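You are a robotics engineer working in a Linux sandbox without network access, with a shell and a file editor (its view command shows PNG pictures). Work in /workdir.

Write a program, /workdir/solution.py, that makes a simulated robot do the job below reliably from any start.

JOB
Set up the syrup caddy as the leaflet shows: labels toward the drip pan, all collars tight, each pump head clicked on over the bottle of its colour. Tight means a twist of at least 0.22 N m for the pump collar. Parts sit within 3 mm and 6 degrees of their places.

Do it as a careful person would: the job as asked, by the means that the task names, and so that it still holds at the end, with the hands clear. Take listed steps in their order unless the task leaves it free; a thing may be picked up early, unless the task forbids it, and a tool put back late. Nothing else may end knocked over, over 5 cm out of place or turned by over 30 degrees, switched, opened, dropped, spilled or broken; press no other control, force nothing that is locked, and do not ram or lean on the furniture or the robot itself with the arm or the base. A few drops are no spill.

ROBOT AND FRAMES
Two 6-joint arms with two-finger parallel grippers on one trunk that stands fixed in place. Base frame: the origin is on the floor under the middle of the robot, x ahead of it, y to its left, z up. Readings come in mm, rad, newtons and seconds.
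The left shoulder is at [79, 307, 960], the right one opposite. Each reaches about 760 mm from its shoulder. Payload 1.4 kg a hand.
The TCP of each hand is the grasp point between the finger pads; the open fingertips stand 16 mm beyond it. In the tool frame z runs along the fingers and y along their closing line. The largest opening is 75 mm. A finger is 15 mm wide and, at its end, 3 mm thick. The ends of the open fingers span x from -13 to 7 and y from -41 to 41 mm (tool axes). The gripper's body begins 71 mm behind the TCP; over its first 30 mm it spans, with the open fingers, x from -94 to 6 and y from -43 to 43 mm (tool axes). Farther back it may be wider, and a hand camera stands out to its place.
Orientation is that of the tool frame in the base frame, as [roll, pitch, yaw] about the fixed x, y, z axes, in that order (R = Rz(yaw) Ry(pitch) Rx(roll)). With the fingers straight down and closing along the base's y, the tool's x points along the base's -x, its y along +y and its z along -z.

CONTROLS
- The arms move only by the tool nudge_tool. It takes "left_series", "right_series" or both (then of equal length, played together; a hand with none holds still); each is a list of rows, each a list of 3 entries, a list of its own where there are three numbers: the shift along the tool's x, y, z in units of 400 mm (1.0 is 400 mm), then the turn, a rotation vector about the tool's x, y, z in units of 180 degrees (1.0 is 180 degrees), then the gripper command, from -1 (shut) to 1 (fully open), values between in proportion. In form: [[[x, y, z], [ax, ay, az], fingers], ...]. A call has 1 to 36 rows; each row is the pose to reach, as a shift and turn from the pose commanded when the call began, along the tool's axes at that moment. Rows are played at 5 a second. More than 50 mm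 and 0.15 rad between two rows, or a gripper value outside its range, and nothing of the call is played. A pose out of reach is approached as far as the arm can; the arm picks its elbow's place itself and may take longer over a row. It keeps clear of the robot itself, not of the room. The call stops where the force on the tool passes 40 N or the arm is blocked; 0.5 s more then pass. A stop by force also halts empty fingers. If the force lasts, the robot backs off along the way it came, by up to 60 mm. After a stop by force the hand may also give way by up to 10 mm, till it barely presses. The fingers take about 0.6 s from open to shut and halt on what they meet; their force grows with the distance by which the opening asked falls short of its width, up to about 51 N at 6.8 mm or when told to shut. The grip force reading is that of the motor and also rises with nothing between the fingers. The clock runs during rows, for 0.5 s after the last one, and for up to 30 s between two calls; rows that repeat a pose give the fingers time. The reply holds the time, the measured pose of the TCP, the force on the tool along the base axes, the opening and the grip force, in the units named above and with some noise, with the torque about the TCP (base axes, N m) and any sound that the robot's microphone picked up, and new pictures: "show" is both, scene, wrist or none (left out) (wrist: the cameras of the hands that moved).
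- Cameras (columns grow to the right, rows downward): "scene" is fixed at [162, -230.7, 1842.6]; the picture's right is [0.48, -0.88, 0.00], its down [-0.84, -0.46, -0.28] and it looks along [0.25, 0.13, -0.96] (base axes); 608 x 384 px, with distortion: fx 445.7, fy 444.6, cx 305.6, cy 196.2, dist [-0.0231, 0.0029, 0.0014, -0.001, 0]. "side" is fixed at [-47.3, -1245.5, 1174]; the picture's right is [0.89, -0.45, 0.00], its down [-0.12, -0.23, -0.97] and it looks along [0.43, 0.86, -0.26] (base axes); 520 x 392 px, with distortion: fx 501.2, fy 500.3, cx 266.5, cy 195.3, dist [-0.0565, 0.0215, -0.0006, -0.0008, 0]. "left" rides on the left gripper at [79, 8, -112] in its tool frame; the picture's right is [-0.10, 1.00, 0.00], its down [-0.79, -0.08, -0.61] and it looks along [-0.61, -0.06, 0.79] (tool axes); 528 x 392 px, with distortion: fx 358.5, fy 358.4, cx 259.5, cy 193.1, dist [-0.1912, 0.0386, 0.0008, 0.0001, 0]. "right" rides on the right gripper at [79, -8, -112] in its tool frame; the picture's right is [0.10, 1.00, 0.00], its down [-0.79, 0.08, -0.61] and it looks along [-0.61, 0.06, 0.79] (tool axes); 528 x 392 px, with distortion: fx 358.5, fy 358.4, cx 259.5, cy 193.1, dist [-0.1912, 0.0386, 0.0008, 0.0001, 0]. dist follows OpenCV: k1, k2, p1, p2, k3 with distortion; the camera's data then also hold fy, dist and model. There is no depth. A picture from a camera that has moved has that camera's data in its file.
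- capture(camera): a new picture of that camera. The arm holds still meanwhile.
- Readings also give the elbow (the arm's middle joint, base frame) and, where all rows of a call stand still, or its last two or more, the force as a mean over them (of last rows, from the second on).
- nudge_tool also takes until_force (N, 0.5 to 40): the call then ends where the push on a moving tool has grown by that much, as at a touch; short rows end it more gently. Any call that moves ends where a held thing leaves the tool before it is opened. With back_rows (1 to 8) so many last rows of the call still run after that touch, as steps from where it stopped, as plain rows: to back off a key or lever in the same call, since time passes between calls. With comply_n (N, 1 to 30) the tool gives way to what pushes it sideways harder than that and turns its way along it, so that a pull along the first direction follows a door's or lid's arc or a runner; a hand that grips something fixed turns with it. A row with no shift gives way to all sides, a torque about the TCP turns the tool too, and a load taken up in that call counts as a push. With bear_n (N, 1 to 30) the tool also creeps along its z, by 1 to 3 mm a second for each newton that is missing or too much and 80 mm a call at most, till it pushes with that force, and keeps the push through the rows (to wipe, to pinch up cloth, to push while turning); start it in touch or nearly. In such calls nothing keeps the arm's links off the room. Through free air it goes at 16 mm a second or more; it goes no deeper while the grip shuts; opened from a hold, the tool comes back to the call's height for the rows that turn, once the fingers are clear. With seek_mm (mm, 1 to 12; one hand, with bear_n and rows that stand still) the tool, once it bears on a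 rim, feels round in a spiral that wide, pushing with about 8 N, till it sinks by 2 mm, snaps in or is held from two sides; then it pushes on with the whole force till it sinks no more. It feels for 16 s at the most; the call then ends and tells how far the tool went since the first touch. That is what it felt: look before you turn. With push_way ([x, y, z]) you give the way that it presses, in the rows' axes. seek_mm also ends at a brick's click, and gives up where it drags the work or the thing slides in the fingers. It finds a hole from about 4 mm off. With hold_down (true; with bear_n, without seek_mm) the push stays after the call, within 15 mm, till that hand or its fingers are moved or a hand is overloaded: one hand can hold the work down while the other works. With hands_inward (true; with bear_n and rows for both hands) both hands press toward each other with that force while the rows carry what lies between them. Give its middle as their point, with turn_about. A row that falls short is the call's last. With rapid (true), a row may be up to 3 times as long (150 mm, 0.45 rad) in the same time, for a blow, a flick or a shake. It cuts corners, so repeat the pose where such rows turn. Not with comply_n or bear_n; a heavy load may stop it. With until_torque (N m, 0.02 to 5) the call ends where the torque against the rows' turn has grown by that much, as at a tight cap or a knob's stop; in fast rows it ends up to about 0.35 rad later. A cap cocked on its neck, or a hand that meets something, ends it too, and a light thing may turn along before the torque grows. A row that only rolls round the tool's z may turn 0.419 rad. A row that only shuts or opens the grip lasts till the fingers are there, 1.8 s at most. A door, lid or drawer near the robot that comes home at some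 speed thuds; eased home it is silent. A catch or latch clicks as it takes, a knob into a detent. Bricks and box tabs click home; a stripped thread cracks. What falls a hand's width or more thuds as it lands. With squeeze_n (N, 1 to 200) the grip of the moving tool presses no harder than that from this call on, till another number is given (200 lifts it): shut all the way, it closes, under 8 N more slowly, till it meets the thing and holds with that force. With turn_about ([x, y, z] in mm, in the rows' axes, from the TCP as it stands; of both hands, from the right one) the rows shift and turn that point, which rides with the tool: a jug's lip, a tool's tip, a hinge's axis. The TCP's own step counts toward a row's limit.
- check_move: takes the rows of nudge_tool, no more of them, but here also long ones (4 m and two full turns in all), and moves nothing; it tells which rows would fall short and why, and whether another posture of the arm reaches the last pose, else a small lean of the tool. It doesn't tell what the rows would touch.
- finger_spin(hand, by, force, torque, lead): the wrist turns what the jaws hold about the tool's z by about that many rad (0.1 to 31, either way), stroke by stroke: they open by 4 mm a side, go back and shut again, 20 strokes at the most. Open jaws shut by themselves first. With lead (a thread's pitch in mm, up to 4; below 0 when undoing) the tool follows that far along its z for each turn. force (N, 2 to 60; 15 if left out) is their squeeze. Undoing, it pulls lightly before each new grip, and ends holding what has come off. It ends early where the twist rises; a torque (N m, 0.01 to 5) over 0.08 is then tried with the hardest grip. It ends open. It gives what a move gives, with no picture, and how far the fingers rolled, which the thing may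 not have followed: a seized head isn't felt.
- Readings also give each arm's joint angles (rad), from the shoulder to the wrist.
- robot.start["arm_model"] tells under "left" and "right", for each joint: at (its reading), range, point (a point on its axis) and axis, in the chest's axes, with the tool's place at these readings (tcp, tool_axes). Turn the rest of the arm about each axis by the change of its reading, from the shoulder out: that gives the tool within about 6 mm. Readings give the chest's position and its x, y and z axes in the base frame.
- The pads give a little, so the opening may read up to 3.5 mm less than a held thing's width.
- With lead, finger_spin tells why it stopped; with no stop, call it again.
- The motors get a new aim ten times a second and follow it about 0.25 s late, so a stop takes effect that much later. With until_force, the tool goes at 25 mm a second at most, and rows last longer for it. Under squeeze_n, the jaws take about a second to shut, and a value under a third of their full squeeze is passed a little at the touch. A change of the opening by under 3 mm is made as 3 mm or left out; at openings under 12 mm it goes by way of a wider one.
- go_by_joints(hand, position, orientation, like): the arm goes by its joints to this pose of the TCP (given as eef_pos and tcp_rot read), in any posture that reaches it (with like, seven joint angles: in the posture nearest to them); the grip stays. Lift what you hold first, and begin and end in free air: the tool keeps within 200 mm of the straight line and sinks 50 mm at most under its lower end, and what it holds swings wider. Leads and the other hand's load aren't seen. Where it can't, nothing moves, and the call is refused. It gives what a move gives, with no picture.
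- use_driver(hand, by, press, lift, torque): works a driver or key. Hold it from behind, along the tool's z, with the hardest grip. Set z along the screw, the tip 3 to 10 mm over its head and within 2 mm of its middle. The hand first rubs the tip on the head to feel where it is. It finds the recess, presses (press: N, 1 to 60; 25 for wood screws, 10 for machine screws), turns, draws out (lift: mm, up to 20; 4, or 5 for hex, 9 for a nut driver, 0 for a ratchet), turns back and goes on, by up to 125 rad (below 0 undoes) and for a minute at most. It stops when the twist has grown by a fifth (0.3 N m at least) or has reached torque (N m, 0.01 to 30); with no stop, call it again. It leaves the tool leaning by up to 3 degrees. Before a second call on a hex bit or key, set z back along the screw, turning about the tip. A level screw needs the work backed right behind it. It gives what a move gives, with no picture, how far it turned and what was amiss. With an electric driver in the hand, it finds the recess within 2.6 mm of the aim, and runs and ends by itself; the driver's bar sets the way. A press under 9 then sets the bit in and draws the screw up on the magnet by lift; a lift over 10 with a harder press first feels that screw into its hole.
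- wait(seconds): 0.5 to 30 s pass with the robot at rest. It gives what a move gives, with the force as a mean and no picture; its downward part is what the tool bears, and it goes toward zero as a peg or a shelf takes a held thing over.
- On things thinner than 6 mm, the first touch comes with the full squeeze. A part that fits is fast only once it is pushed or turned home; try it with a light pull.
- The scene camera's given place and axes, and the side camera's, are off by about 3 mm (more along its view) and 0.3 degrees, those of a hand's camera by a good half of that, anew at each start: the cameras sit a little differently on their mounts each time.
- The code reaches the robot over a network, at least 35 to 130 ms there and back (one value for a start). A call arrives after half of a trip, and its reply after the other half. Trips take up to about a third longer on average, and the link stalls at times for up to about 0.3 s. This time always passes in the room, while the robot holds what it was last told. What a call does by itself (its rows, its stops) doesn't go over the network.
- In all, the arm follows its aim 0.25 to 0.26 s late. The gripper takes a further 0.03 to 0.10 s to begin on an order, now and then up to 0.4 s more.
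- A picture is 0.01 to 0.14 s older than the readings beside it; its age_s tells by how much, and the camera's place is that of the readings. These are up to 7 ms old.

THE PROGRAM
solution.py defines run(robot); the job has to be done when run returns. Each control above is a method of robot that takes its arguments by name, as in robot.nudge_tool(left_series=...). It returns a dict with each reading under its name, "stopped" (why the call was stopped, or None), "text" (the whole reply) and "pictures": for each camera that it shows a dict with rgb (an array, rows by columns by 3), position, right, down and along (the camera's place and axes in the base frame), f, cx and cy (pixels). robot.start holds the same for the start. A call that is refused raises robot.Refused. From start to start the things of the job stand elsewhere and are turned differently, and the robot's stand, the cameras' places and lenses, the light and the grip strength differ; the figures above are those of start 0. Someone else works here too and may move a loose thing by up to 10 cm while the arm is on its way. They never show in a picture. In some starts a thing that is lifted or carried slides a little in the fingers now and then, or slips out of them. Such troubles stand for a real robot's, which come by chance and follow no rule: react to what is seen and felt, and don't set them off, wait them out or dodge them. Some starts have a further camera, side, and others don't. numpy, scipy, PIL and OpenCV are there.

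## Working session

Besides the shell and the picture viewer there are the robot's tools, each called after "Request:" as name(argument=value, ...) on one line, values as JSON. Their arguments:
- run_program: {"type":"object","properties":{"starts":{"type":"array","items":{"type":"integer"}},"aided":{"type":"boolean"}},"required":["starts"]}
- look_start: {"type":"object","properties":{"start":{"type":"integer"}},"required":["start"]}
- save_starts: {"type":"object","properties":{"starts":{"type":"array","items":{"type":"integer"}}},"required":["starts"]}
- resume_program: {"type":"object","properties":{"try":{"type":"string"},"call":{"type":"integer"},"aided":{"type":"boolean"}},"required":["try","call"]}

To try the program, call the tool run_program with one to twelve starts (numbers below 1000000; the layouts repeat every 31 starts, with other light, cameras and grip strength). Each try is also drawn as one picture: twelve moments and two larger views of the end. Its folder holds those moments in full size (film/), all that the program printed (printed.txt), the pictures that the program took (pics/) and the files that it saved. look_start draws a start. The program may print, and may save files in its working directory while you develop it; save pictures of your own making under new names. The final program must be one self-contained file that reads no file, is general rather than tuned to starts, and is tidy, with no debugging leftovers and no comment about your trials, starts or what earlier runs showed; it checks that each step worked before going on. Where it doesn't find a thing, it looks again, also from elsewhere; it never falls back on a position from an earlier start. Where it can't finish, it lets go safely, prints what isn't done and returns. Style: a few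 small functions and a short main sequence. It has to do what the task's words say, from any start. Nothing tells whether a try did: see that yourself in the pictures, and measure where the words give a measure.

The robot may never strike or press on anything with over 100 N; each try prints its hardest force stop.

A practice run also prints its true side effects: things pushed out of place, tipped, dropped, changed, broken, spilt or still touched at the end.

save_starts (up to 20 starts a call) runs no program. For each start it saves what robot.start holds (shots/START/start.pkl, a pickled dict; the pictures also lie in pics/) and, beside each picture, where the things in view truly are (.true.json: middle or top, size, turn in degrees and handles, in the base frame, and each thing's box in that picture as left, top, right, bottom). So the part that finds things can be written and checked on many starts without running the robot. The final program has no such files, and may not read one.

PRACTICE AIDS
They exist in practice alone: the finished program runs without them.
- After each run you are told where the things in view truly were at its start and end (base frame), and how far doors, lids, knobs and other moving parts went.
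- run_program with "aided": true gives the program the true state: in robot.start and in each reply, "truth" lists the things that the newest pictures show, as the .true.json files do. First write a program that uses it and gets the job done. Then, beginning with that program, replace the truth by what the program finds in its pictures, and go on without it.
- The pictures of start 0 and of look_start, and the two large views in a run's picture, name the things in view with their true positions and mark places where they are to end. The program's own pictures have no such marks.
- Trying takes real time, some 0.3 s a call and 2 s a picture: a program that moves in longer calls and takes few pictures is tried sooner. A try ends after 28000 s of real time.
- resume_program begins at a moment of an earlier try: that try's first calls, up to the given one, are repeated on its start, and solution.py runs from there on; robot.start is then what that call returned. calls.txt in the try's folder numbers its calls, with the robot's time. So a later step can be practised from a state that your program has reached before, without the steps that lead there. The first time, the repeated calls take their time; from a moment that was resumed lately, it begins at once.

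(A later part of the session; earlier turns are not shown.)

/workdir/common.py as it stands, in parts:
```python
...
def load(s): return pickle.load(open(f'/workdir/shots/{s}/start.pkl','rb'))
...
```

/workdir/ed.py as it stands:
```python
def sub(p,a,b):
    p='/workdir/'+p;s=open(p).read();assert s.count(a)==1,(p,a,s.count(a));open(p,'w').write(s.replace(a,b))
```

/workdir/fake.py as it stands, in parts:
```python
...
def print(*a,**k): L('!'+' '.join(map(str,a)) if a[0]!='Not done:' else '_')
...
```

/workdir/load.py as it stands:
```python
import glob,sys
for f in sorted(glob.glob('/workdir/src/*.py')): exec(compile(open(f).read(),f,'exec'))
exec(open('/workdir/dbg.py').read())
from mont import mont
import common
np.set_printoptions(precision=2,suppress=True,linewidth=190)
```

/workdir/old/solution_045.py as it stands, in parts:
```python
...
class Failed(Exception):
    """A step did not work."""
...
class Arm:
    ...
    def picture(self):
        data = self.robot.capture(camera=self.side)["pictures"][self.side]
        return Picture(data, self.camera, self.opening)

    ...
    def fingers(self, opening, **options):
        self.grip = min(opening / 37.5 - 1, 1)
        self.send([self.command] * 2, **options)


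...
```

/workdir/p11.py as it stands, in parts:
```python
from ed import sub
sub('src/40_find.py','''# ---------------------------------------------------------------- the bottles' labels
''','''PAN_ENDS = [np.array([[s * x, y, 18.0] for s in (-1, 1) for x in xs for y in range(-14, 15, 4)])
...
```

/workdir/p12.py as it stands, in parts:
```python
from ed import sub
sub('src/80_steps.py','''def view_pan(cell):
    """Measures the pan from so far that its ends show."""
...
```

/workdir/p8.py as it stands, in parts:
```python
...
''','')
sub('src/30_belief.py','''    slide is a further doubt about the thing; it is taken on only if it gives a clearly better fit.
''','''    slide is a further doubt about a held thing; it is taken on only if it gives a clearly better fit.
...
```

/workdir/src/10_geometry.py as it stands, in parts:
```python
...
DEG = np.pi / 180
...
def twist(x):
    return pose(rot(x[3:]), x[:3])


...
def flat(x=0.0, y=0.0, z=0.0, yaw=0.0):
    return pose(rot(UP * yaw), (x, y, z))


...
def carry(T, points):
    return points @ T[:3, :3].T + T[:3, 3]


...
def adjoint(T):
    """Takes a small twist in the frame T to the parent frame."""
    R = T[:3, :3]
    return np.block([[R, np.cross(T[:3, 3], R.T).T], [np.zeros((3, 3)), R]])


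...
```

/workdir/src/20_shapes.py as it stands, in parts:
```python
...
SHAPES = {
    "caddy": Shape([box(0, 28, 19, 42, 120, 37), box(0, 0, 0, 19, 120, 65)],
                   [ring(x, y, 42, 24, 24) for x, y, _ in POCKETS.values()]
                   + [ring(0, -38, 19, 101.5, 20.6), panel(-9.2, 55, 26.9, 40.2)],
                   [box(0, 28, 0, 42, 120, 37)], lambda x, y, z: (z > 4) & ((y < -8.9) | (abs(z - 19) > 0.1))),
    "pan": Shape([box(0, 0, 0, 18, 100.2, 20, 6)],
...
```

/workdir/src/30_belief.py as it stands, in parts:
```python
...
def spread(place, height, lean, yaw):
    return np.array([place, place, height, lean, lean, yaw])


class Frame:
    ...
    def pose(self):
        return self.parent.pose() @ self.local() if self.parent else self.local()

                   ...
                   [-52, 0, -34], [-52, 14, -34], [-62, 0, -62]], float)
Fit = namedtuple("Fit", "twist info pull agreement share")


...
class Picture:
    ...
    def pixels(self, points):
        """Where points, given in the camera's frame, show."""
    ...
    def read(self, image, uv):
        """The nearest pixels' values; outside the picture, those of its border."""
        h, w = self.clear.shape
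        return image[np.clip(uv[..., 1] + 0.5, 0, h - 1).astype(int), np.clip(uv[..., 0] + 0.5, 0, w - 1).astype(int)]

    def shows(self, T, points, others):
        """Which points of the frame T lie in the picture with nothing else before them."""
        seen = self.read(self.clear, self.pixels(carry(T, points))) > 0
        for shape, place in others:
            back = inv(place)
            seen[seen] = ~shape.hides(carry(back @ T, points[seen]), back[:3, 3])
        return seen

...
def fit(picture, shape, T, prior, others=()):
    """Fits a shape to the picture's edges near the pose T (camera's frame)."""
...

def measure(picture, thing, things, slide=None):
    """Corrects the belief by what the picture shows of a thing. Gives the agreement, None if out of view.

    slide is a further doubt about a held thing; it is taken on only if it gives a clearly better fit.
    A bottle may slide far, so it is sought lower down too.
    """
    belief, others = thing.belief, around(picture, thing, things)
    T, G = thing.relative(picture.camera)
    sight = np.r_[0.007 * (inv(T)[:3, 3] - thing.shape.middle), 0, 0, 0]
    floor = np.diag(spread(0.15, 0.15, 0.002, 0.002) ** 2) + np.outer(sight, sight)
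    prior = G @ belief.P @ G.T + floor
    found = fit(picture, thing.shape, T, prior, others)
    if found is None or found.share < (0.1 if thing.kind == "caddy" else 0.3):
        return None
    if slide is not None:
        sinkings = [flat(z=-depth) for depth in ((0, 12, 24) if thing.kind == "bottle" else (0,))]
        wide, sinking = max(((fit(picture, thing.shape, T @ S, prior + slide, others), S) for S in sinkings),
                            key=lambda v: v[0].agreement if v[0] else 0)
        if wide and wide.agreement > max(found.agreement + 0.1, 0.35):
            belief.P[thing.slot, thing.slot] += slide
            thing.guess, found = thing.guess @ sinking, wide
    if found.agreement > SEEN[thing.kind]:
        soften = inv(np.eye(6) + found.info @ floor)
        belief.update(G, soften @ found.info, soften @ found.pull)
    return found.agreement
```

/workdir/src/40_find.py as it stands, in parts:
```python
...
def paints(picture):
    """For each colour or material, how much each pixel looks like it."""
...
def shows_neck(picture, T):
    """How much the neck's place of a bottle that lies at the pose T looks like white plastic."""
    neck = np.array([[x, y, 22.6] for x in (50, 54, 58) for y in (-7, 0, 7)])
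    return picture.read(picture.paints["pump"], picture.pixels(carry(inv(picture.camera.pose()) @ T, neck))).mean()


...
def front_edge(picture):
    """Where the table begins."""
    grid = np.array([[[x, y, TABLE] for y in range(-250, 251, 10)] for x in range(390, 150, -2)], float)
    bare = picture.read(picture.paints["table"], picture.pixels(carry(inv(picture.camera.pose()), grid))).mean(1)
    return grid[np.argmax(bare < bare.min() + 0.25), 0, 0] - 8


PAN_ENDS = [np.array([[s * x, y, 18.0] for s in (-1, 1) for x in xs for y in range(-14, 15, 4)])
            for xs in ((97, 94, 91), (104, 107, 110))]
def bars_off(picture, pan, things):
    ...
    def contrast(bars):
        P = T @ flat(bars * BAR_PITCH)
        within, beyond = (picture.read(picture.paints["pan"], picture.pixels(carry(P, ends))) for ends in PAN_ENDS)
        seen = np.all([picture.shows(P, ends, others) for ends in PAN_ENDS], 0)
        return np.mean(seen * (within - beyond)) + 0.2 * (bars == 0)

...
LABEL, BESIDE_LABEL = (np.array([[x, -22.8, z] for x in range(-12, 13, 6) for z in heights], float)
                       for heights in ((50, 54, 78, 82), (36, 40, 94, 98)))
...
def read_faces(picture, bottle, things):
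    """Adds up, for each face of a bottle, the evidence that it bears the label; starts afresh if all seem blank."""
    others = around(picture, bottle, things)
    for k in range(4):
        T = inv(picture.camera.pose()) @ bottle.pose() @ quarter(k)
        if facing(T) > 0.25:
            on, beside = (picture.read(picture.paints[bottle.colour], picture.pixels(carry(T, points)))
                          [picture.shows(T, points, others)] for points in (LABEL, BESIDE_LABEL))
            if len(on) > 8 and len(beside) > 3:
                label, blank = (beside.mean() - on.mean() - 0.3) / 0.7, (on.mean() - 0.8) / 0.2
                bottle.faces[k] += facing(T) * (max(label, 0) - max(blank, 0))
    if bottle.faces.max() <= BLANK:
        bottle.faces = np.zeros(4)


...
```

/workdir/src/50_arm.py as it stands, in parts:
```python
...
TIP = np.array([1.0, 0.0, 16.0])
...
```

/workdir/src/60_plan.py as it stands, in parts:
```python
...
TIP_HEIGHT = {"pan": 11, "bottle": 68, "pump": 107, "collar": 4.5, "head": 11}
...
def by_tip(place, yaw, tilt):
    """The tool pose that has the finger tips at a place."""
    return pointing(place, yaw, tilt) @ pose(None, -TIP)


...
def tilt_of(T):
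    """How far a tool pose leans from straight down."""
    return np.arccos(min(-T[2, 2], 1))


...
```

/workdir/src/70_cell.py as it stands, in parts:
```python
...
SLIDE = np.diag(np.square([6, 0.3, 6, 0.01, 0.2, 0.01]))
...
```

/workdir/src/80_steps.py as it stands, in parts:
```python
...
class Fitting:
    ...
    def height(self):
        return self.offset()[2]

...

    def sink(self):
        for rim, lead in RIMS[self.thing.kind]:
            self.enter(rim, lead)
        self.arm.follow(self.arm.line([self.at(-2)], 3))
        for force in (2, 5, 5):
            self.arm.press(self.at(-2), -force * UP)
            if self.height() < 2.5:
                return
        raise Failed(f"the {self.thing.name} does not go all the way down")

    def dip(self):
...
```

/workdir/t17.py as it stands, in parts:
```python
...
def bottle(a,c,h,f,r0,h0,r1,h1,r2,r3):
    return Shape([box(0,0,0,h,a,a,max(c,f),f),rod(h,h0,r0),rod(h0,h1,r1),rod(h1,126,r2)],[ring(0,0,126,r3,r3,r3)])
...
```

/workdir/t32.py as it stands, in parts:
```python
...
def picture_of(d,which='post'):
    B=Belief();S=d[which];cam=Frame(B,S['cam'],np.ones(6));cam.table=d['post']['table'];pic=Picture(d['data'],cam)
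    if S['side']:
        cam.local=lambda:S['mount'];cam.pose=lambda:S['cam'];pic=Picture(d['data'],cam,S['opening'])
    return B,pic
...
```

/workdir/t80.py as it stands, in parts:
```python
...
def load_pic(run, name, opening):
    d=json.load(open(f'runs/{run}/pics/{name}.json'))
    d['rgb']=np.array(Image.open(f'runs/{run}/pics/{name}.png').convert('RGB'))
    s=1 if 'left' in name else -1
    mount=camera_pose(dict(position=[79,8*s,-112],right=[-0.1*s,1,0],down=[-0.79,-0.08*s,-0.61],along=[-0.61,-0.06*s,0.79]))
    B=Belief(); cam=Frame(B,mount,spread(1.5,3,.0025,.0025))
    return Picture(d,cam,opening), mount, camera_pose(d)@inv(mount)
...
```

View /workdir/runs/045_start255/film.png

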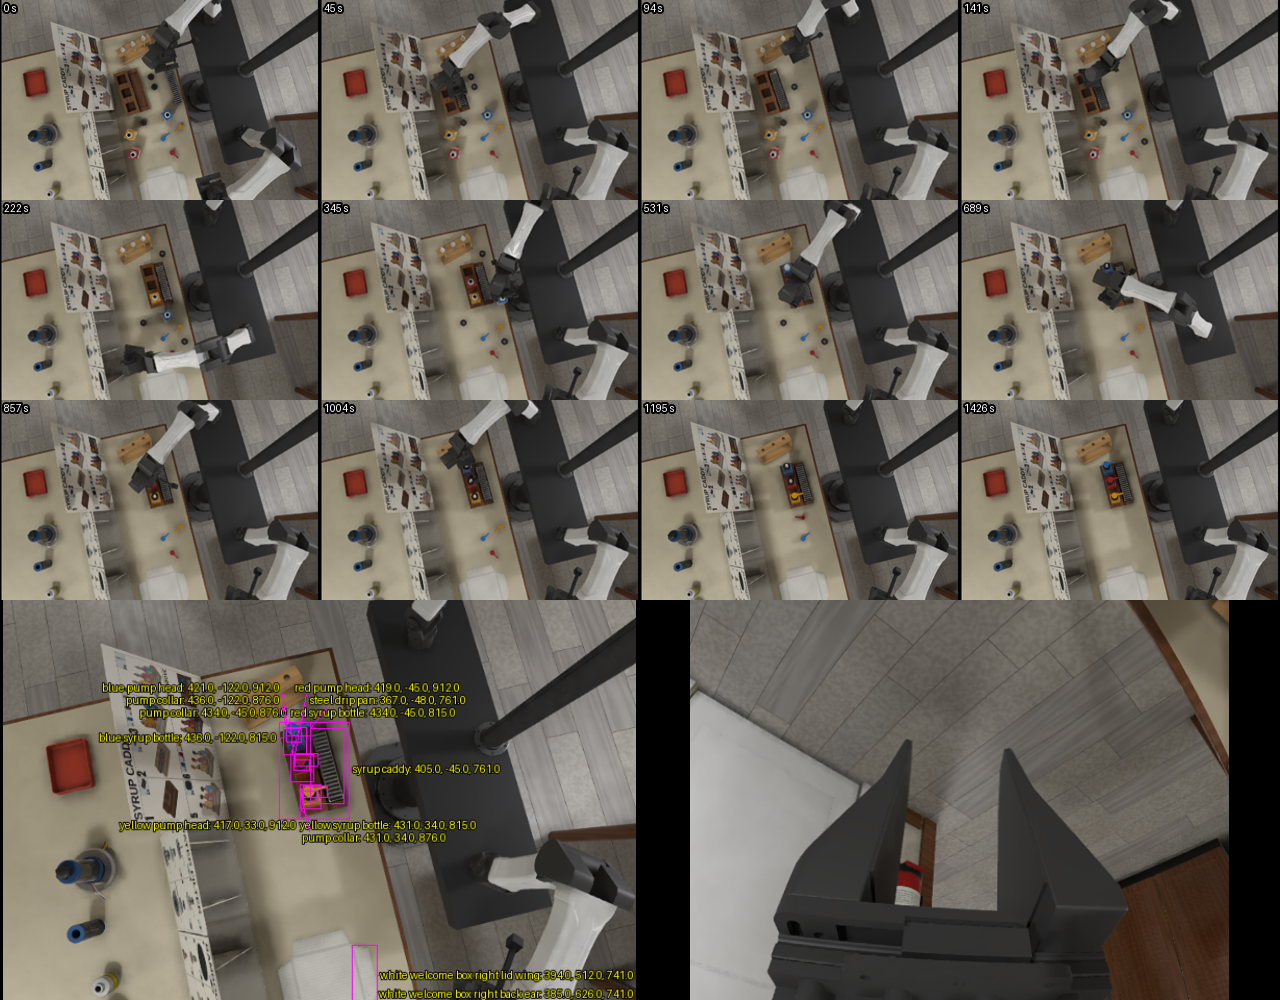

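```bash
cd /workdir && cat both.sh; cat fake.py; grep "^42" /tmp/f_out; ls -la /tmp/*.out /tmp/n? /tmp/b? 2>/dev/null
```

```text
#!/bin/bash
# both.sh script.py "list a" "list b"
(OMP_NUM_THREADS=1 timeout 570 python3 $1 "$2" > /tmp/a0 2>&1 & OMP_NUM_THREADS=1 timeout 570 python3 $1 "$3" > /tmp/a1 2>&1; wait); sort -n -s /tmp/a0 /tmp/a1
"""offline logic test: kinematic robot, vision replaced by the belief itself"""
exec(open('/workdir/load.py').read())
import time,traceback
FRICTION*=1e-6;BACKLASH*=1e-6;STIFFNESS*=1e6
class Fake:
    class Refused(Exception): pass
    def __init__(s,n):
        s.start=common.load(n%31);s.st={k:v for k,v in s.start.items() if k.startswith(('left_','right_'))};s.t=0;s.pics=0;s.sq=200;s.strokes=0;s.log=[]
    def T(s,side): return pose(Rotation.from_euler('xyz',s.st[side+'_tcp_rot']).as_matrix(),s.st[side+'_eef_pos'])
    def set(s,side,T): s.st[side+'_tcp_rot']=Rotation.from_matrix(T[:3,:3]).as_euler('xyz');s.st[side+'_eef_pos']=T[:3,3]
    def go_by_joints(s,hand,position,orientation,like): s.st[hand+'_tcp_rot']=orientation;s.st[hand+'_eef_pos']=position;return dict(s.st,stopped=None)
    def nudge_tool(s,**k):
        side='left' if 'left_series' in k else 'right';rows=k[side+'_series'];T=s.T(side);s.t+=.2*len(rows)+.7
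        for r in rows:
            P=T@twist(np.r_[np.array(r[0])*400,np.array(r[1])*np.pi])
            if min((inverse(SIDES[side],P)-LOW).min(),(HIGH-inverse(SIDES[side],P)).min())<0: s.log.append('REACH');break
        s.set(side,P);g=rows[-1][2];s.sq=k.get('squeeze_n',s.sq)
        s.st[side+'_width']=(g+1)*37.5 if g>-1 else GRIP_WIDTH.get(s.aim.kind,30)-1.3
        s.st[side+'_moment']=[0,0,.5];stop=None
        if 'until_torque' in k:
            s.strokes+=abs(untwist(inv(T)@P)[5]) if len(rows)<20 else .125*len(rows)
            if s.strokes>19: s.strokes=0;stop='torque'
        return dict(s.st,stopped=stop,text='heard: snap' if 'bear_n' in k else '')
R=[None];rng=np.random.default_rng(0)
def look(c,arm):
    R[0].pics+=1;back=inv(arm.camera.pose())
    for t in c.things: t.agreement=.7
    for b in c.bottles:
        for k in range(4):
            T=back@b.pose()@quarter(k);p=carry(T,LABEL.mean(0))
            if facing(T)>.25 and abs(p[0]/p[2])<.7 and -.55<p[1]/p[2]<.25 and p[2]>0 and not any(t.shape.hides(carry(inv(t.pose())@b.pose()@quarter(k),LABEL),inv(back@t.pose())[:3,3]).mean()>.5 for t in c.things if t is not b): b.faces[k]+=facing(T)*(1 if k==b.true else -1)
Cell.look=look
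Cell.spot=lambda *a:None
Cell.overview=Cell.retire
def view_pan(c): look_at(c,c.pan.pose()[:3,3],300)
def survey(c):
    for a in c.arms: c.park(a)
    tr=common.truth(R[0].n%31);free=list(c.parts)
    for t in tr:
        k,col=kind_of(t)
        if k and k!='pump':
            p=next(p for p in free if (p.kind,p.colour)==(k,col));free.remove(p);T=tpose(t)
            if k=='bottle': p.true=rng.integers(4);T=T@quarter(-p.true)
            p.put(T,spread(1,.3,.002,.01))
    if c.rack.lost:
        ps=np.array([t['centre'] for t in tr if kind_of(t)[0]=='pump']);d=ps[ps[:,0].argmax()]-ps[ps[:,0].argmin()];c.rack.put(flat(*ps[:,:2].mean(0),TABLE,np.arctan2(d[1],d[0])),np.ones(6))
    pic=Picture(R[0].start["pictures"]["scene"],c.camera);balance(pic,[]);c.low[0]=front_edge(pic);c.high[0]=c.low[0]+380
    if R[0].n>30:
        g=np.random.default_rng(R[0].n)
        for a in c.arms: c.belief.x[a.zero]=g.normal(size=6)*[.012,.012,.012,.05,.04,.05];c.park(a)
        for t in g.permutation([t for t in c.things if t.parent is None and t is not c.rack])[:3]:
            for _ in range(50):
                a=g.uniform(0,7);T=shifted(t.pose(),g.uniform(40,100)*np.array([np.cos(a),np.sin(a),0]))@flat(yaw=g.normal()*.1)
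                P=carry(T,t.shape.footprint)
                if c.room(P,[(u.shape,u.pose()) for u in c.things if u is not t])>20 and P[:,1].min()>c.rack.pose()[1,3]: t.guess=T;break
    for a in c.arms:
        loose=np.array([t.pose()[:3,3] for t in c.things if t.parent is None and t is not c.rack])
        look_at(c,c.caddy.pose()[:3,3],380,[a]);look_at(c,loose[np.argsort(np.abs(loose[:,1]-300*a.s))[:4]].mean(0),320,[a])
    c.sides=c.rack.pose()[1,3]+np.array([10,TABLE_WIDTH])
def hook(name,before=None,after=None):
    f=globals()[name]
    def g(*a,**k):
        if before: before(*a,**k)
        r=f(*a,**k)
        if after: after(r,*a,**k)
        return r
    g.__name__=name;globals()[name]=g
L=lambda x:R[0].log.append(x)
hook('reach_for',lambda c,arm,t,*a:setattr(R[0],'aim',t))
hook('pick',lambda c,t,m:L('%s:%s%d'%(t.kind[:2],m.arm.side[0],round(np.degrees(tilt_of(m.start@GRASPS[t.form][m.grip]))))+('(%d)'%m.cost if m.cost>6 else '')))
hook('set_down',lambda *a:L('v'))
hook('drag',lambda c,g:L('DRAG%s'%(g-c.caddy.pose())[:2,3].astype(int)),lambda r,c,g:L('over%d'%overreach(c,c.caddy.pose())))
hook('strokes',None,lambda r,*a:L('T%s%d/%d'%(r[0].side[0],np.degrees(r[1])+.5,np.degrees(r[2][0]-r[2][-1]))))
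hook('viewpoints',lambda c,t,d,a:L('o') if d==260 else 0)
def chk(r,arm,goal,obst):
    balls=hand_balls(arm.opening)
    if arm.held: balls=np.vstack([balls,load_balls(arm.held,arm.held.local())])
    path=[arm.pose()]
    for T in r: path+=between(path[-1],T,10,.05)
    g=clearance(obst,path,balls)
    if g.min()<min(g[0],g[-1],12)-3: L('GAP%d'%g.min())
hook('route',None,chk)
print_=print
def print(*a,**k): L('!'+' '.join(map(str,a)) if a[0]!='Not done:' else '_')
if __name__=='__main__':
    for n in eval(sys.argv[1]):
        R[0]=Fake(n);R[0].n=n;t0=time.time()
        try: run(R[0])
        except Exception: L(traceback.format_exc())
        print_(n,'%ds %dp cpu%d'%(R[0].t,R[0].pics,time.time()-t0),*R[0].log,flush=True)
42 966s 100p cpu71 pa:r15 DRAG[-45  20] over0 pa:r20 DRAG[-165   20] over0 Tr15/150 he:l20(7) !Trouble in the step 'click the red head on': there is no free way for the hand
-rw-r--r-- 1 agent agent  232 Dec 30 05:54 /tmp/b0
-rw-r--r-- 1 agent agent 9700 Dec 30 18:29 /tmp/n0
-rw-r--r-- 1 agent agent 9580 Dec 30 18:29 /tmp/n1
```

```bash
cd /workdir && for s in 253 255 248; do echo == $s; grep -n -i "stop\|thud\|left the" runs/045_start$s/calls.txt | grep -v "torque" | cut -c1-220 | head; done; sed -n 20,40p runs/045_start253/calls.txt | cut -c1-200
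```

```text
== 253
== 255
== 248
20 39.1 s nudge_tool
21 40.1 s nudge_tool
22 41.9 s nudge_tool
23 43.7 s nudge_tool
24 46.8 s nudge_tool
25 48.7 s nudge_tool
26 48.8 s capture
27 50.7 s nudge_tool
28 51.6 s nudge_tool
29 53.0 s nudge_tool
30 54.0 s nudge_tool
31 55.0 s nudge_tool
32 56.1 s nudge_tool
33 56.9 s go_by_joints
34 57.8 s nudge_tool
35 59.4 s nudge_tool
36 63.1 s nudge_tool
37 63.2 s capture
38 65.1 s nudge_tool
39 66.5 s nudge_tool
40 67.4 s nudge_tool
```

```bash
cd /workdir && (OMP_NUM_THREADS=1 nohup python3 fake.py "range(52,93,2)" > /tmp/c0 2>&1 &) ; (OMP_NUM_THREADS=1 nohup python3 fake.py "range(53,93,2)" > /tmp/c1 2>&1 &); ls runs/045_start253/pics | grep png | tr '\n' ' ' | cut -c1-900; echo; ls runs/045_start255/pics | grep png | tr '\n' ' ' | cut -c1-1100; cat mont.py
```

```text
000_left.png 000_right.png 000_scene.png 000_side.png 004_scene.png 007_left.png 009_left.png 013_right.png 016_right.png 019_right.png 022_right.png 033_right.png 046_right.png 054_right.png 057_right.png 061_right.png 063_right.png 071_right.png 088_right.png 092_right.png 096_right.png 098_right.png 104_right.png 111_right.png 115_right.png 117_right.png 133_right.png 136_right.png 141_left.png 143_left.png 151_left.png 163_left.png 180_left.png 186_left.png 191_right.png 193_right.png 200_right.png 213_right.png 218_left.png 221_left.png 223_left.png 230_left.png 236_left.png 241_right.png 243_right.png 251_right.png 263_right.png 268_left.png 271_left.png 273_left.png 279_left.png 285_left.png 289_right.png 292_right.png 300_right.png 313_right.png 316_right.png 318_right.png 325_right.png 333_right.png 345_right.png 348_right.png 350_right.png 356_right.png 365_right.png 375_right.

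000_left.png 000_right.png 000_scene.png 000_side.png 004_scene.png 007_left.png 009_left.png 013_right.png 016_right.png 020_right.png 022_right.png 031_right.png 050_right.png 053_right.png 057_right.png 059_right.png 066_right.png 073_right.png 079_left.png 081_left.png 090_left.png 097_left.png 102_right.png 104_right.png 119_right.png 123_right.png 128_left.png 131_left.png 133_left.png 140_left.png 153_left.png 157_left.png 159_left.png 167_left.png 180_left.png 183_left.png 187_left.png 189_left.png 194_left.png 201_left.png 206_right.png 208_right.png 217_right.png 232_right.png 239_right.png 242_right.png 244_right.png 250_right.png 263_right.png 267_right.png 269_right.png 275_right.png 284_right.png 296_right.png 300_right.png 302_right.png 308_right.png 313_right.png 325_right.png 328_right.png 330_right.png 337_right.png 345_right.png 354_right.png 357_right.png 359_right.png 365_right.png 374_right.png 383_right.png 387_left.png 390_left.png 396_left.png 403_left.png 415_left.png 418_left.png 420_left.png 428_left.png 435_left.png 439_right.png 441_right.png 448_right.p
import sys,cv2,numpy as np,os
def mont(ims,cols,scale=1.0,names=None):
    out=[]
    h=max(i.shape[0] for i in ims);w=max(i.shape[1] for i in ims)
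    for k,im in enumerate(ims):
        c=np.zeros((h,w,3),np.uint8);c[:im.shape[0],:im.shape[1]]=im
        c=cv2.resize(c,None,fx=scale,fy=scale,interpolation=cv2.INTER_CUBIC if scale>1 else cv2.INTER_AREA)
        if names: cv2.putText(c,str(names[k]),(3,14),0,0.5,(0,255,255),1)
        out.append(c)
    while len(out)%cols: out.append(out[0]*0)
    return np.vstack([np.hstack(out[i:i+cols]) for i in range(0,len(out),cols)])
if __name__=='__main__':
    cols=int(sys.argv[1]);sc=float(sys.argv[2]);fs=sys.argv[3:]
    cv2.imwrite('/workdir/view/a.png',mont([cv2.imread(f) for f in fs],cols,sc,[os.path.basename(f)[:-4] for f in fs]))
```

```bash
cd /workdir && A=runs/045_start253/pics; B=runs/045_start255/pics; python3 mont.py 4 0.7 $A/143_left.png $A/151_left.png $A/163_left.png $A/180_left.png $B/208_right.png $B/217_right.png $B/232_right.png $B/250_right.png
```

```text
(no output)
```

View /workdir/view/a.png

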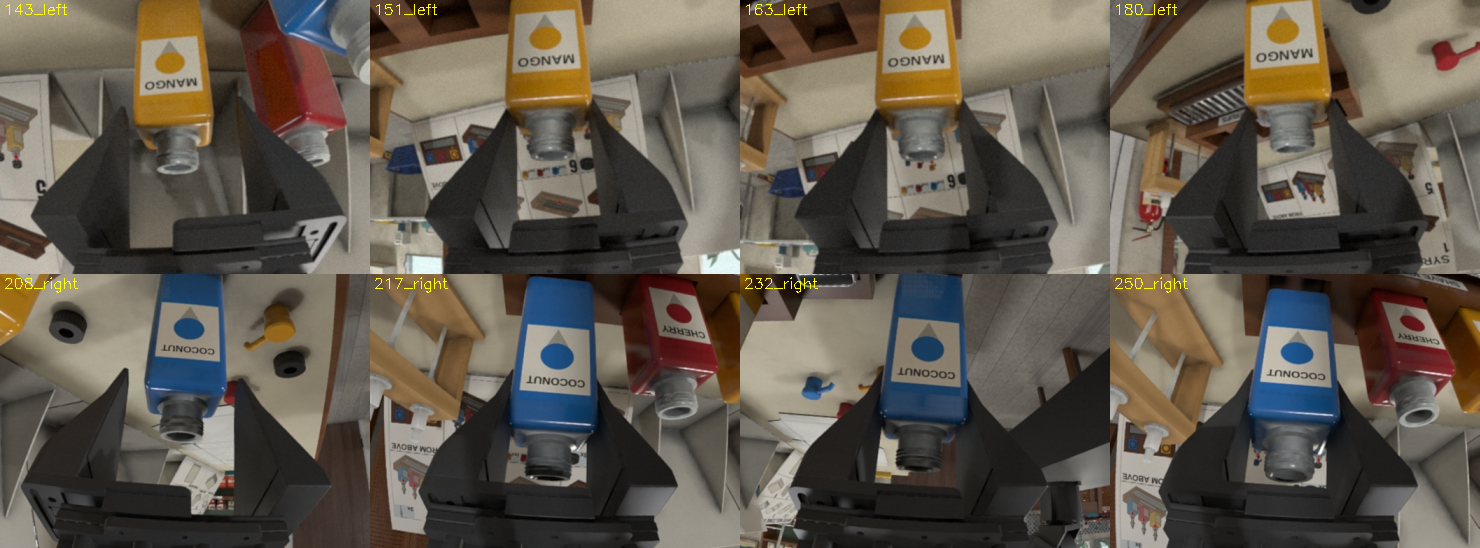

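```bash
cd /workdir && cat t80.py; grep -n "GRASPS\b" -A12 src/60_plan.py | head -50; sed -n 141,200p runs/045_start253/calls.txt | awk '{printf "%s:%s:%s ",$1,$2,substr($4,1,3)}'
```

```text
exec(open('/workdir/load.py').read())
import json, pickle
from PIL import Image
def load_pic(run, name, opening):
    d=json.load(open(f'runs/{run}/pics/{name}.json'))
    d['rgb']=np.array(Image.open(f'runs/{run}/pics/{name}.png').convert('RGB'))
    s=1 if 'left' in name else -1
    mount=camera_pose(dict(position=[79,8*s,-112],right=[-0.1*s,1,0],down=[-0.79,-0.08*s,-0.61],along=[-0.61,-0.06*s,0.79]))
    B=Belief(); cam=Frame(B,mount,spread(1.5,3,.0025,.0025))
    return Picture(d,cam,opening), mount, camera_pose(d)@inv(mount)
if __name__=='__main__':
  for name in ['192_right','211_right','233_right','169_left']:
    pic,mount,tool=load_pic('033_start226',name,43)
    tilt=np.degrees(tilt_of(tool))
    out=[]
    for t in (round(tilt/5)*5,):
      for h in (56,62,68,74,80,86,92):
        T=inv(by_tip((0,0,h),0,t*DEG))
        g=adjoint(inv(T))
        prior=np.diag(spread(1.5,1.5,.015,.03)**2)+g@SLIDE@g.T
        f=fit(pic,SHAPES['squeezed bottle'],inv(mount)@T,prior)
        if f:
            P=T@twist(f.twist); G=inv(P)
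            out.append((round(f.agreement,2),h,np.round(carry(G,TIP),1),round(np.degrees(tilt_of(G)),1)))
    print(name,'tool tilt',round(tilt,1),'tcp',tool[:3,3].round())
    for o in out: print('   ',o)
84:GRASPS = {kind: grasps(kind) for kind in TIP_HEIGHT} | {form: TURNING[TOPPLED[form][0]] for form in TOPPLED}
85-
86-
87-def tilt_of(T):
88-    """How far a tool pose leans from straight down."""
89-    return np.arccos(min(-T[2, 2], 1))
90-
91-
92-def awkwardness(place, grasp):
93-    """A cost for steep leans and for grips off the middle."""
94-    return (tilt_of(place @ grasp) - 0.2) ** 2 * 2 + norm(carry(grasp, TIP)[:2]) / 40
95-
96-
141:223.9:nud 142:226.7:nud 143:228.3:nud 144:229.9:nud 145:231.4:nud 146:232.6:nud 147:234.2:nud 148:239.1:nud 149:239.2:cap 150:241.8:nud 151:243.4:nud 152:244.4:nud 153:245.5:nud 154:247.5:nud 155:247.6:cap 156:252.8:nud 157:254.0:nud 158:259.2:nud 159:259.3:cap 160:261.5:nud 161:261.5:cap 162:263.7:nud 163:265.3:nud 164:267.1:nud 165:270.1:nud 166:271.1:nud 167:271.1:cap 168:272.9:nud 169:273.8:nud 170:275.4:nud 171:276.4:nud 172:277.5:nud 173:279.4:nud 174:282.2:nud 175:283.8:nud 176:284.8:nud 177:285.9:nud 178:287.9:nud 179:288.0:cap 180:293.5:nud 181:294.7:nud 182:299.3:nud 183:299.4:cap 184:303.4:nud 185:306.4:nud 186:306.5:cap 187:308.5:nud 188:308.5:cap 189:310.1:nud 190:311.9:nud 191:313.5:nud 192:315.3:nud 193:320.3:nud 194:320.4:cap 195:322.7:nud 196:324.0:nud 197:325.0:nud 198:326.2:nud 199:328.1:nud 200:328.2:cap 
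```

```bash
cd /workdir && cat > t99.py <<'E'
exec(open('/workdir/t80.py').read().split("if __name__")[0])
for run,names in (('045_start253',['151_left','163_left','180_left']),('045_start255',['217_right','232_right','250_right'])):
  for name in names:
    pic,mount,tool=load_pic(run,name,43);out=[]
    for t in (10,20,30,40,50):
      for h in (56,68,80,92,104):
        T=inv(by_tip((0,0,h),0,t*DEG));g=adjoint(inv(T))
        f=fit(pic,SHAPES['squeezed bottle'],inv(mount)@T,np.diag(spread(1.5,1.5,.015,.03)**2)+g@SLIDE@g.T)
        if f:
            G=inv(T@twist(f.twist));out.append((round(f.agreement,2),np.round(carry(G,TIP),1),round(np.degrees(tilt_of(G)),1)))
    out.sort(key=lambda v:-v[0]);print(run,name,'tool tilt',round(np.degrees(tilt_of(tool)),1),'tip',carry(tool,TIP).round(),*out[:3])
print(TIP_HEIGHT)
E
python3 t99.py | sed 's/np.float64//g; s/array//g'; sed -n 1,86p src/60_plan.py
```

```text
045_start253 151_left tool tilt 31.1 tip [458. -42. 877.] ((0.52), ([ 5.7,  0.2, 54.2]), (31.9)) ((0.45), ([ 5.2,  0.7, 96. ]), (33.4)) ((0.43), ([ 5.6,  0.8, 95.9]), (32.6))
045_start253 163_left tool tilt 25.6 tip [452. -36. 883.] ((0.49), ([ 3.4, -0.2, 58. ]), (30.2)) ((0.48), ([ 4.4,  0.3, 96.6]), (34.6)) ((0.43), ([ 5.7,  0.4, 96.1]), (32.8))
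045_start253 180_left tool tilt 26.7 tip [320.   8. 855.] ((0.47), ([ 6.5,  0.4, 99.8]), (37.4)) ((0.46), ([ 0.8, -0.7, 67.5]), (32.8)) ((0.43), ([ 5.8,  0.5, 99.6]), (39.1))
045_start255 217_right tool tilt 29.1 tip [ 438. -123.  860.] ((0.58), ([-0.8, -0.4, 70.2]), (30.0)) ((0.58), ([-2.6, -0.4, 71.2]), (31.1)) ((0.57), ([-2.8, -0.3, 71.2]), (31.2))
045_start255 232_right tool tilt 30.1 tip [293.  66. 829.] ((0.55), ([-1.3, -0.5, 75.3]), (30.2)) ((0.54), ([-2. , -0.7, 75.7]), (30.8)) ((0.53), ([-1.5, -0.8, 75.6]), (30.6))
045_start255 250_right tool tilt 18.7 tip [ 435. -123.  856.] ((0.54), ([-1.6, -0.6, 70. ]), (20.3)) ((0.54), ([-1.8, -0.6, 70.2]), (20.4)) ((0.53), ([-1.6, -0.6, 70.1]), (20.2))
{'pan': 11, 'bottle': 68, 'pump': 107, 'collar': 4.5, 'head': 11}
# ---------------------------------------------------------------- planning

FINGER_CUTS = [(14, -4, 1.75), (2, -16, 3), (-10, -27, 4), (-25, -40, 7),  # z, the back edge's x, half the thickness
               (-42, -60, 10), (-54, -82, 12), (-66, -96, 12)]
FINGER_BALLS = np.array([[x, r, z, r] for z, back, r in FINGER_CUTS
                         for x in np.linspace(back + r, 6 - r, (6 - back) // 17 + 2)]
                        + [[-89, 20, -62, 8], [1, 20, -58, 7]])
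HAND_BALLS = np.array([[x, y, -84, 16] for x in (-10, -33, -55, -78) for y in (-32, -11, 11, 32)]
                      + [[x, y, z, 9] for x in (0, -88) for y in (-37, 37) for z in (-77, -96)]
                      + [[-44, 0, z, 42] for z in (-120, -160, -200, -240)]
                      + [[79, 0, -112, 25], [45, 0, -112, 12], [15, 0, -112, 12]], float)
TIP_HEIGHT = {"pan": 11, "bottle": 68, "pump": 107, "collar": 4.5, "head": 11}
GRIP_WIDTH = {"pan": 40, "bottle": 46, "pump": 14, "collar": 35.5, "head": 27, "caddy": 31}
GRIP_ROOM = {"pan": 16, "bottle": 20, "pump": 18, "collar": 16, "head": 16}
TURNS = {"pan": 2, "bottle": 1, "pump": 24, "collar": 24, "head": 1}
MOST_TILT = {"pan": 36, "bottle": 36, "pump": 51, "collar": 31, "head": 16}
WAY_IN = {"pan": 20, "bottle": 38, "pump": 108, "collar": 48, "head": 22}
DIP = 8 * DEG


def cheapest(options):
    return min(options, key=lambda v: v[0], default=None)


def hand_balls(opening):
    """Balls (x, y, z, radius) that fill the hand, in the tool's frame."""
    finger = FINGER_BALLS + [0, opening / 2, 0, 0]
    return np.vstack([finger, finger * [1, -1, 1, 1], HAND_BALLS])


def load_balls(thing, T):
    """Balls that fill a thing which has the pose T in the tool's frame."""
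    balls = []
    for x, y, z0, z1, a, b, _, _ in thing.shape.solids:
        r = min(a, b, (z1 - z0) / 2, 8)
        spans = [np.linspace(m - h + r, m + h - r, int((h - r) / 8 + 1.8)) for m, h in
                 ((x, a), (y, b), ((z0 + z1) / 2, (z1 - z0) / 2))]
        grid = np.stack(np.meshgrid(*spans), -1).reshape(-1, 3)
        balls.append(np.c_[carry(T, grid), np.full(len(grid), r)])
    return np.vstack(balls)


def clearance(obstacles, poses, balls, most=40.0):
    """For each tool pose, the least gap between the balls and the obstacles (shape, pose)."""
    points = np.stack([carry(T, balls[:, :3]) for T in poses])
    gaps = np.full(points.shape[:2], most)
    radii = np.broadcast_to(balls[:, 3], gaps.shape)
    for shape, T in obstacles:
        local = carry(inv(T), points)
        near = norm(local - shape.middle, axis=-1) < shape.radius + radii + most
        if near.any():
            gaps[near] = np.minimum(gaps[near], shape.distance(local[near]) - radii[near])
    return gaps.min(1)


def by_tip(place, yaw, tilt):
    """The tool pose that has the finger tips at a place."""
    return pointing(place, yaw, tilt) @ pose(None, -TIP)


def backed_off(T, by):
    """The tool pose drawn back and up."""
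    return shifted(T, by * unit(0.4 * UP - T[:3, 2]))


def grasps(kind):
    """The tool poses, in a part's frame, in which it can be held."""
    yaws = {"bottle": (0, 90, 180, 270), "head": (90, 270, 60, 120, 240, 300)}.get(kind, (0,))
    shifts = (0, -20, 20, -40, 40) if kind == "pan" else (0,)
    return [by_tip((x, 0, TIP_HEIGHT[kind]), yaw * DEG, tilt * DEG)
            for tilt in range(0, 55, 5) for yaw in yaws for x in shifts]


def turning_grasps(height, tilts, spins=(0,)):
    """Grasps that reach a little past the axis of a part on its side; they lean either way about the closing line."""
    return [flat(yaw=-spin * DEG) @ by_tip((2, 0, height), np.pi * (tilt < 0), tilt * DEG)
            for tilt in tilts for spin in spins]


TURNING = {"bottle": turning_grasps(64, (40, 50, 60, 70, 90, 110, 125, -40, -50, -60, -70, -90, -110, -125)),
           "pump": turning_grasps(109, (45, 55, 65, 75)) + turning_grasps(82, (100, 120, -50, -65, -85, -105)),
           "collar": turning_grasps(7.75, (48, 70, 90, 115, 142, 165, -38, -65, -90, -110, -132)),
           "head": turning_grasps(6, (-38, -60, -83, -105, -124, -160, 85, 110, 134, 165), (14, 166))}
GRASPS = {kind: grasps(kind) for kind in TIP_HEIGHT} | {form: TURNING[TOPPLED[form][0]] for form in TOPPLED}
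```

```bash
cd /workdir && cat > t100.py <<'E'
exec(open('/workdir/t80.py').read().split("if __name__")[0])
def shoulder(pic,T,col):
    a,b=(pic.read(pic.paints[col],pic.pixels(carry(T,np.array([[x,y,z] for x in (-5,5) for y in (-5,5) for z in zs],float)))).mean() for zs in ((82,86,90),(116,120,124)))
    return a-b
def probe(run,name,col,t=None):
    pic,mount,tool=load_pic(run,name,43);t=t or round(np.degrees(tilt_of(tool))/5)*5
    T=inv(by_tip((0,0,68),0,t*DEG));g=adjoint(inv(T));pr=np.diag(spread(1.2,1.2,.015,.03)**2);out=[]
    for d,P in ((0,pr),(0,pr+g@SLIDE@g.T),(12,pr+g@SLIDE@g.T),(24,pr+g@SLIDE@g.T)):
        S=T@flat(z=-d);f=fit(pic,SHAPES['squeezed bottle'],inv(mount)@S,P)
        if f: Q=S@twist(f.twist);out.append('h%.0f q%.2f c%.2f'%(carry(inv(Q),TIP)[2],f.agreement,shoulder(pic,inv(mount)@Q,col)))
    print(run,name,t,' | '.join(out))
if __name__=='__main__':
  for n in ('151_left','163_left','180_left'): probe('045_start253',n,'yellow',30)
  for n in ('217_right','232_right','250_right'): probe('045_start255',n,'blue')
  for n in ('192_right','211_right','233_right'): probe('033_start226',n,'blue')
E
python3 t100.py; cat e_slide.py; for s in 240 243; do cat runs/037_start$s/printed.txt; done; cut -c1-100 /tmp/c0 /tmp/c1 | wc -l; grep -h '!' /tmp/c0 /tmp/c1 | sed 's/^\([0-9]*\)[^!]*!/\1 !/' | cut -c1-250
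```

```text
045_start253 151_left 30 h67 q0.43 c0.00 | h72 q0.35 c0.00 | h72 q0.40 c0.00 | h96 q0.44 c0.95
045_start253 163_left 30 h67 q0.39 c0.00 | h69 q0.37 c0.00 | h77 q0.39 c0.00 | h96 q0.44 c1.00
045_start253 180_left 30 h69 q0.39 c-0.17 | h68 q0.42 c0.00 | h72 q0.35 c-0.18 | h101 q0.40 c1.00
045_start255 217_right 30 h70 q0.58 c0.96 | h70 q0.58 c0.96 | h72 q0.51 c0.94 | h97 q0.40 c-0.46
045_start255 232_right 30 h71 q0.33 c1.00 | h75 q0.55 c1.00 | h76 q0.53 c1.00 | h76 q0.52 c1.00
045_start255 250_right 20 h70 q0.54 c0.99 | h70 q0.54 c0.99 | h76 q0.47 c0.94 | h77 q0.49 c0.95
033_start226 192_right 15 h68 q0.30 c0.00 | h76 q0.35 c0.00 | h97 q0.43 c0.68 | h100 q0.59 c0.84
033_start226 211_right 15 h66 q0.34 c0.00 | h87 q0.55 c1.00 | h87 q0.61 c1.00 | h88 q0.61 c1.00
033_start226 233_right 15 h71 q0.45 c0.95 | h76 q0.52 c1.00 | h76 q0.52 c1.00 | h76 q0.52 c1.00

import random
real_grip=grip
def grip(cell,thing,arm,grasp,start):
    if thing.kind!='bottle' or thing.toppled: return real_grip(cell,thing,arm,grasp,start)
    s=random.uniform(10,27)
    real_grip(cell,thing,arm,flat(z=s)@grasp,start)
    say('  INJECT slide',s,'true tip height',carry(inv(thing.local()),TIP)[2])
    thing.guess=thing.guess@flat(z=s)
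hook('look_holding',None,lambda r,c,arm:arm.held.kind=='bottle' and say('  HELD tip height',carry(inv(arm.held.local()),TIP)[2],'q',arm.held.agreement))
del STEPS[5:]
Trouble in the step 'stand the red bottle in': the red bottle does not go all the way down
Trouble in the step 'stand the yellow bottle in': the yellow bottle does not go all the way down
Trouble in the step 'stand the yellow bottle in': the yellow bottle does not show where it was
5
```

```bash
cd /workdir && cat > p13.py <<'E'
from ed import sub
sub('src/30_belief.py','''    def shows(self, T, points, others):
''','''    def paint(self, name, T, points):
        """How much points of the frame T look like a colour or material."""
        return self.read(self.paints[name], self.pixels(carry(T, points)))

    def shows(self, T, points, others):
''')
sub('src/30_belief.py','''Fit = namedtuple("Fit", "twist info pull agreement share")
''','''BODY_AND_NECK = [np.array([[x, y, z] for x in (-5, 5) for y in (-5, 5) for z in heights], float)
                 for heights in ((82, 86, 90), (116, 120, 124))]
Fit = namedtuple("Fit", "twist info pull agreement share")
''')
sub('src/30_belief.py','''def measure(picture, thing, things, slide=None):
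''','''def merit(picture, thing, T, found):
    """How good a fit near the pose T is; a bottle's colour also has to end at its shoulder."""
    if found and thing.kind == "bottle":
        body, neck = (picture.paint(thing.colour, T @ twist(found.twist), points) for points in BODY_AND_NECK)
        return found.agreement + 0.3 * np.mean(body - neck)
    return found.agreement if found else 0


def measure(picture, thing, things, slide=None):
''')
sub('src/30_belief.py','''        wide, sinking = max(((fit(picture, thing.shape, T @ S, prior + slide, others), S) for S in sinkings),
                            key=lambda v: v[0].agreement if v[0] else 0)
        if wide and wide.agreement > max(found.agreement + 0.1, 0.35):
''','''        fits = [(fit(picture, thing.shape, T @ S, prior + slide, others), S) for S in sinkings]
        best, wide, sinking = max(((merit(picture, thing, T @ S, f), f, S) for f, S in fits), key=lambda v: v[0])
        if best > merit(picture, thing, T, found) + 0.1 and wide and wide.agreement > 0.35:
''')
sub('src/40_find.py','''    return picture.read(picture.paints["pump"], picture.pixels(carry(inv(picture.camera.pose()) @ T, neck))).mean()
''','''    return picture.paint("pump", inv(picture.camera.pose()) @ T, neck).mean()
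''')
sub('src/40_find.py','''    bare = picture.read(picture.paints["table"], picture.pixels(carry(inv(picture.camera.pose()), grid))).mean(1)
''','''    bare = picture.paint("table", inv(picture.camera.pose()), grid).mean(1)
''')
sub('src/40_find.py','''(picture.read(picture.paints["pan"], picture.pixels(carry(P, ends))) for ends in PAN_ENDS)
''','''(picture.paint("pan", P, ends) for ends in PAN_ENDS)
''')
sub('src/40_find.py','''            on, beside = (picture.read(picture.paints[bottle.colour], picture.pixels(carry(T, points)))
                          [picture.shows(T, points, others)] for points in (LABEL, BESIDE_LABEL))
''','''            on, beside = (picture.paint(bottle.colour, T, points)[picture.shows(T, points, others)]
                          for points in (LABEL, BESIDE_LABEL))
''')
sub('src/80_steps.py','''    def sink(self):
''','''    def sink(self):
        """Lowers the part to its seat; a bottle may get there early, having slid a little in the fingers."""
''')
sub('src/80_steps.py','''        raise Failed(f"the {self.thing.name} does not go all the way down")
''','''        if self.thing.kind != "bottle" or self.height() > 10:
            raise Failed(f"the {self.thing.name} does not go all the way down")
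''')
E
python3 p13.py
cat > t101.py <<'E'
"""old vs new slide rule on held-bottle pictures, starting from the pose believed before the picture"""
exec(open('/workdir/t32.py').read().split("class C")[0])
class Th: pass
runs=sorted(glob.glob('runs/02[2349]_*')+glob.glob('runs/03[4568]_*'))[int(sys.argv[1])::2];n=0
for run in runs:
  for f in sorted(glob.glob(run+'/o/*.pkl')):
    d=pickle.load(open(f,'rb'));S=d['post'];held=[v for v in d['pre']['things'] if v[0]=='bottle' and v[3]]
    if not held or not S['side']: continue
    B,pic=picture_of(d);back=inv(S['cam']);t=Th();t.kind,t.colour=held[0][:2];sh=SHAPES['squeezed bottle']
    T=inv(d['pre']['cam'])@held[0][2];L=S['mount']@T;g=adjoint(inv(L));pr=np.diag(spread(1.4,1.4,.015,.03)**2)
    nar=fit(pic,sh,T,pr)
    if not nar: continue
    fs=[(fit(pic,sh,T@flat(z=-k),pr+g@SLIDE@g.T),flat(z=-k)) for k in (0,12,24)];fs=[v for v in fs if v[0]]
    h=lambda f,K:carry(inv(L@K@twist(f.twist)),TIP)[2]
    o=max(fs,key=lambda v:v[0].agreement);old=h(*o) if o[0].agreement>max(nar.agreement+.1,.35) else h(nar,np.eye(4))
    w=max(fs,key=lambda v:merit(pic,t,T@v[1],v[0]));new=h(*w) if merit(pic,t,T@w[1],w[0])>merit(pic,t,T,nar)+.1 and w[0].agreement>.35 else h(nar,np.eye(4))
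    n+=1
    if abs(old-new)>2: print(f[5:],t.colour,'tilt %d'%np.degrees(tilt_of(inv(L))),'pre %.0f old %.0f new %.0f'%(carry(inv(L),TIP)[2],old,new),'narrow q%.2f m%.2f; wide q%.2f m%.2f'%(nar.agreement,merit(pic,t,T,nar),w[0].agreement,merit(pic,t,T@w[1],w[0])),flush=True)
print('pictures',n)
E
(OMP_NUM_THREADS=1 timeout 560 python3 t101.py 0 & OMP_NUM_THREADS=1 timeout 560 python3 t101.py 1 & wait) 2>&1 | tail -30; grep -h "INJECT slide\|HELD" runs/036_start4[0-4]/say.txt | head -0; nproc
```

```text
pictures 79
pictures 86
2
```

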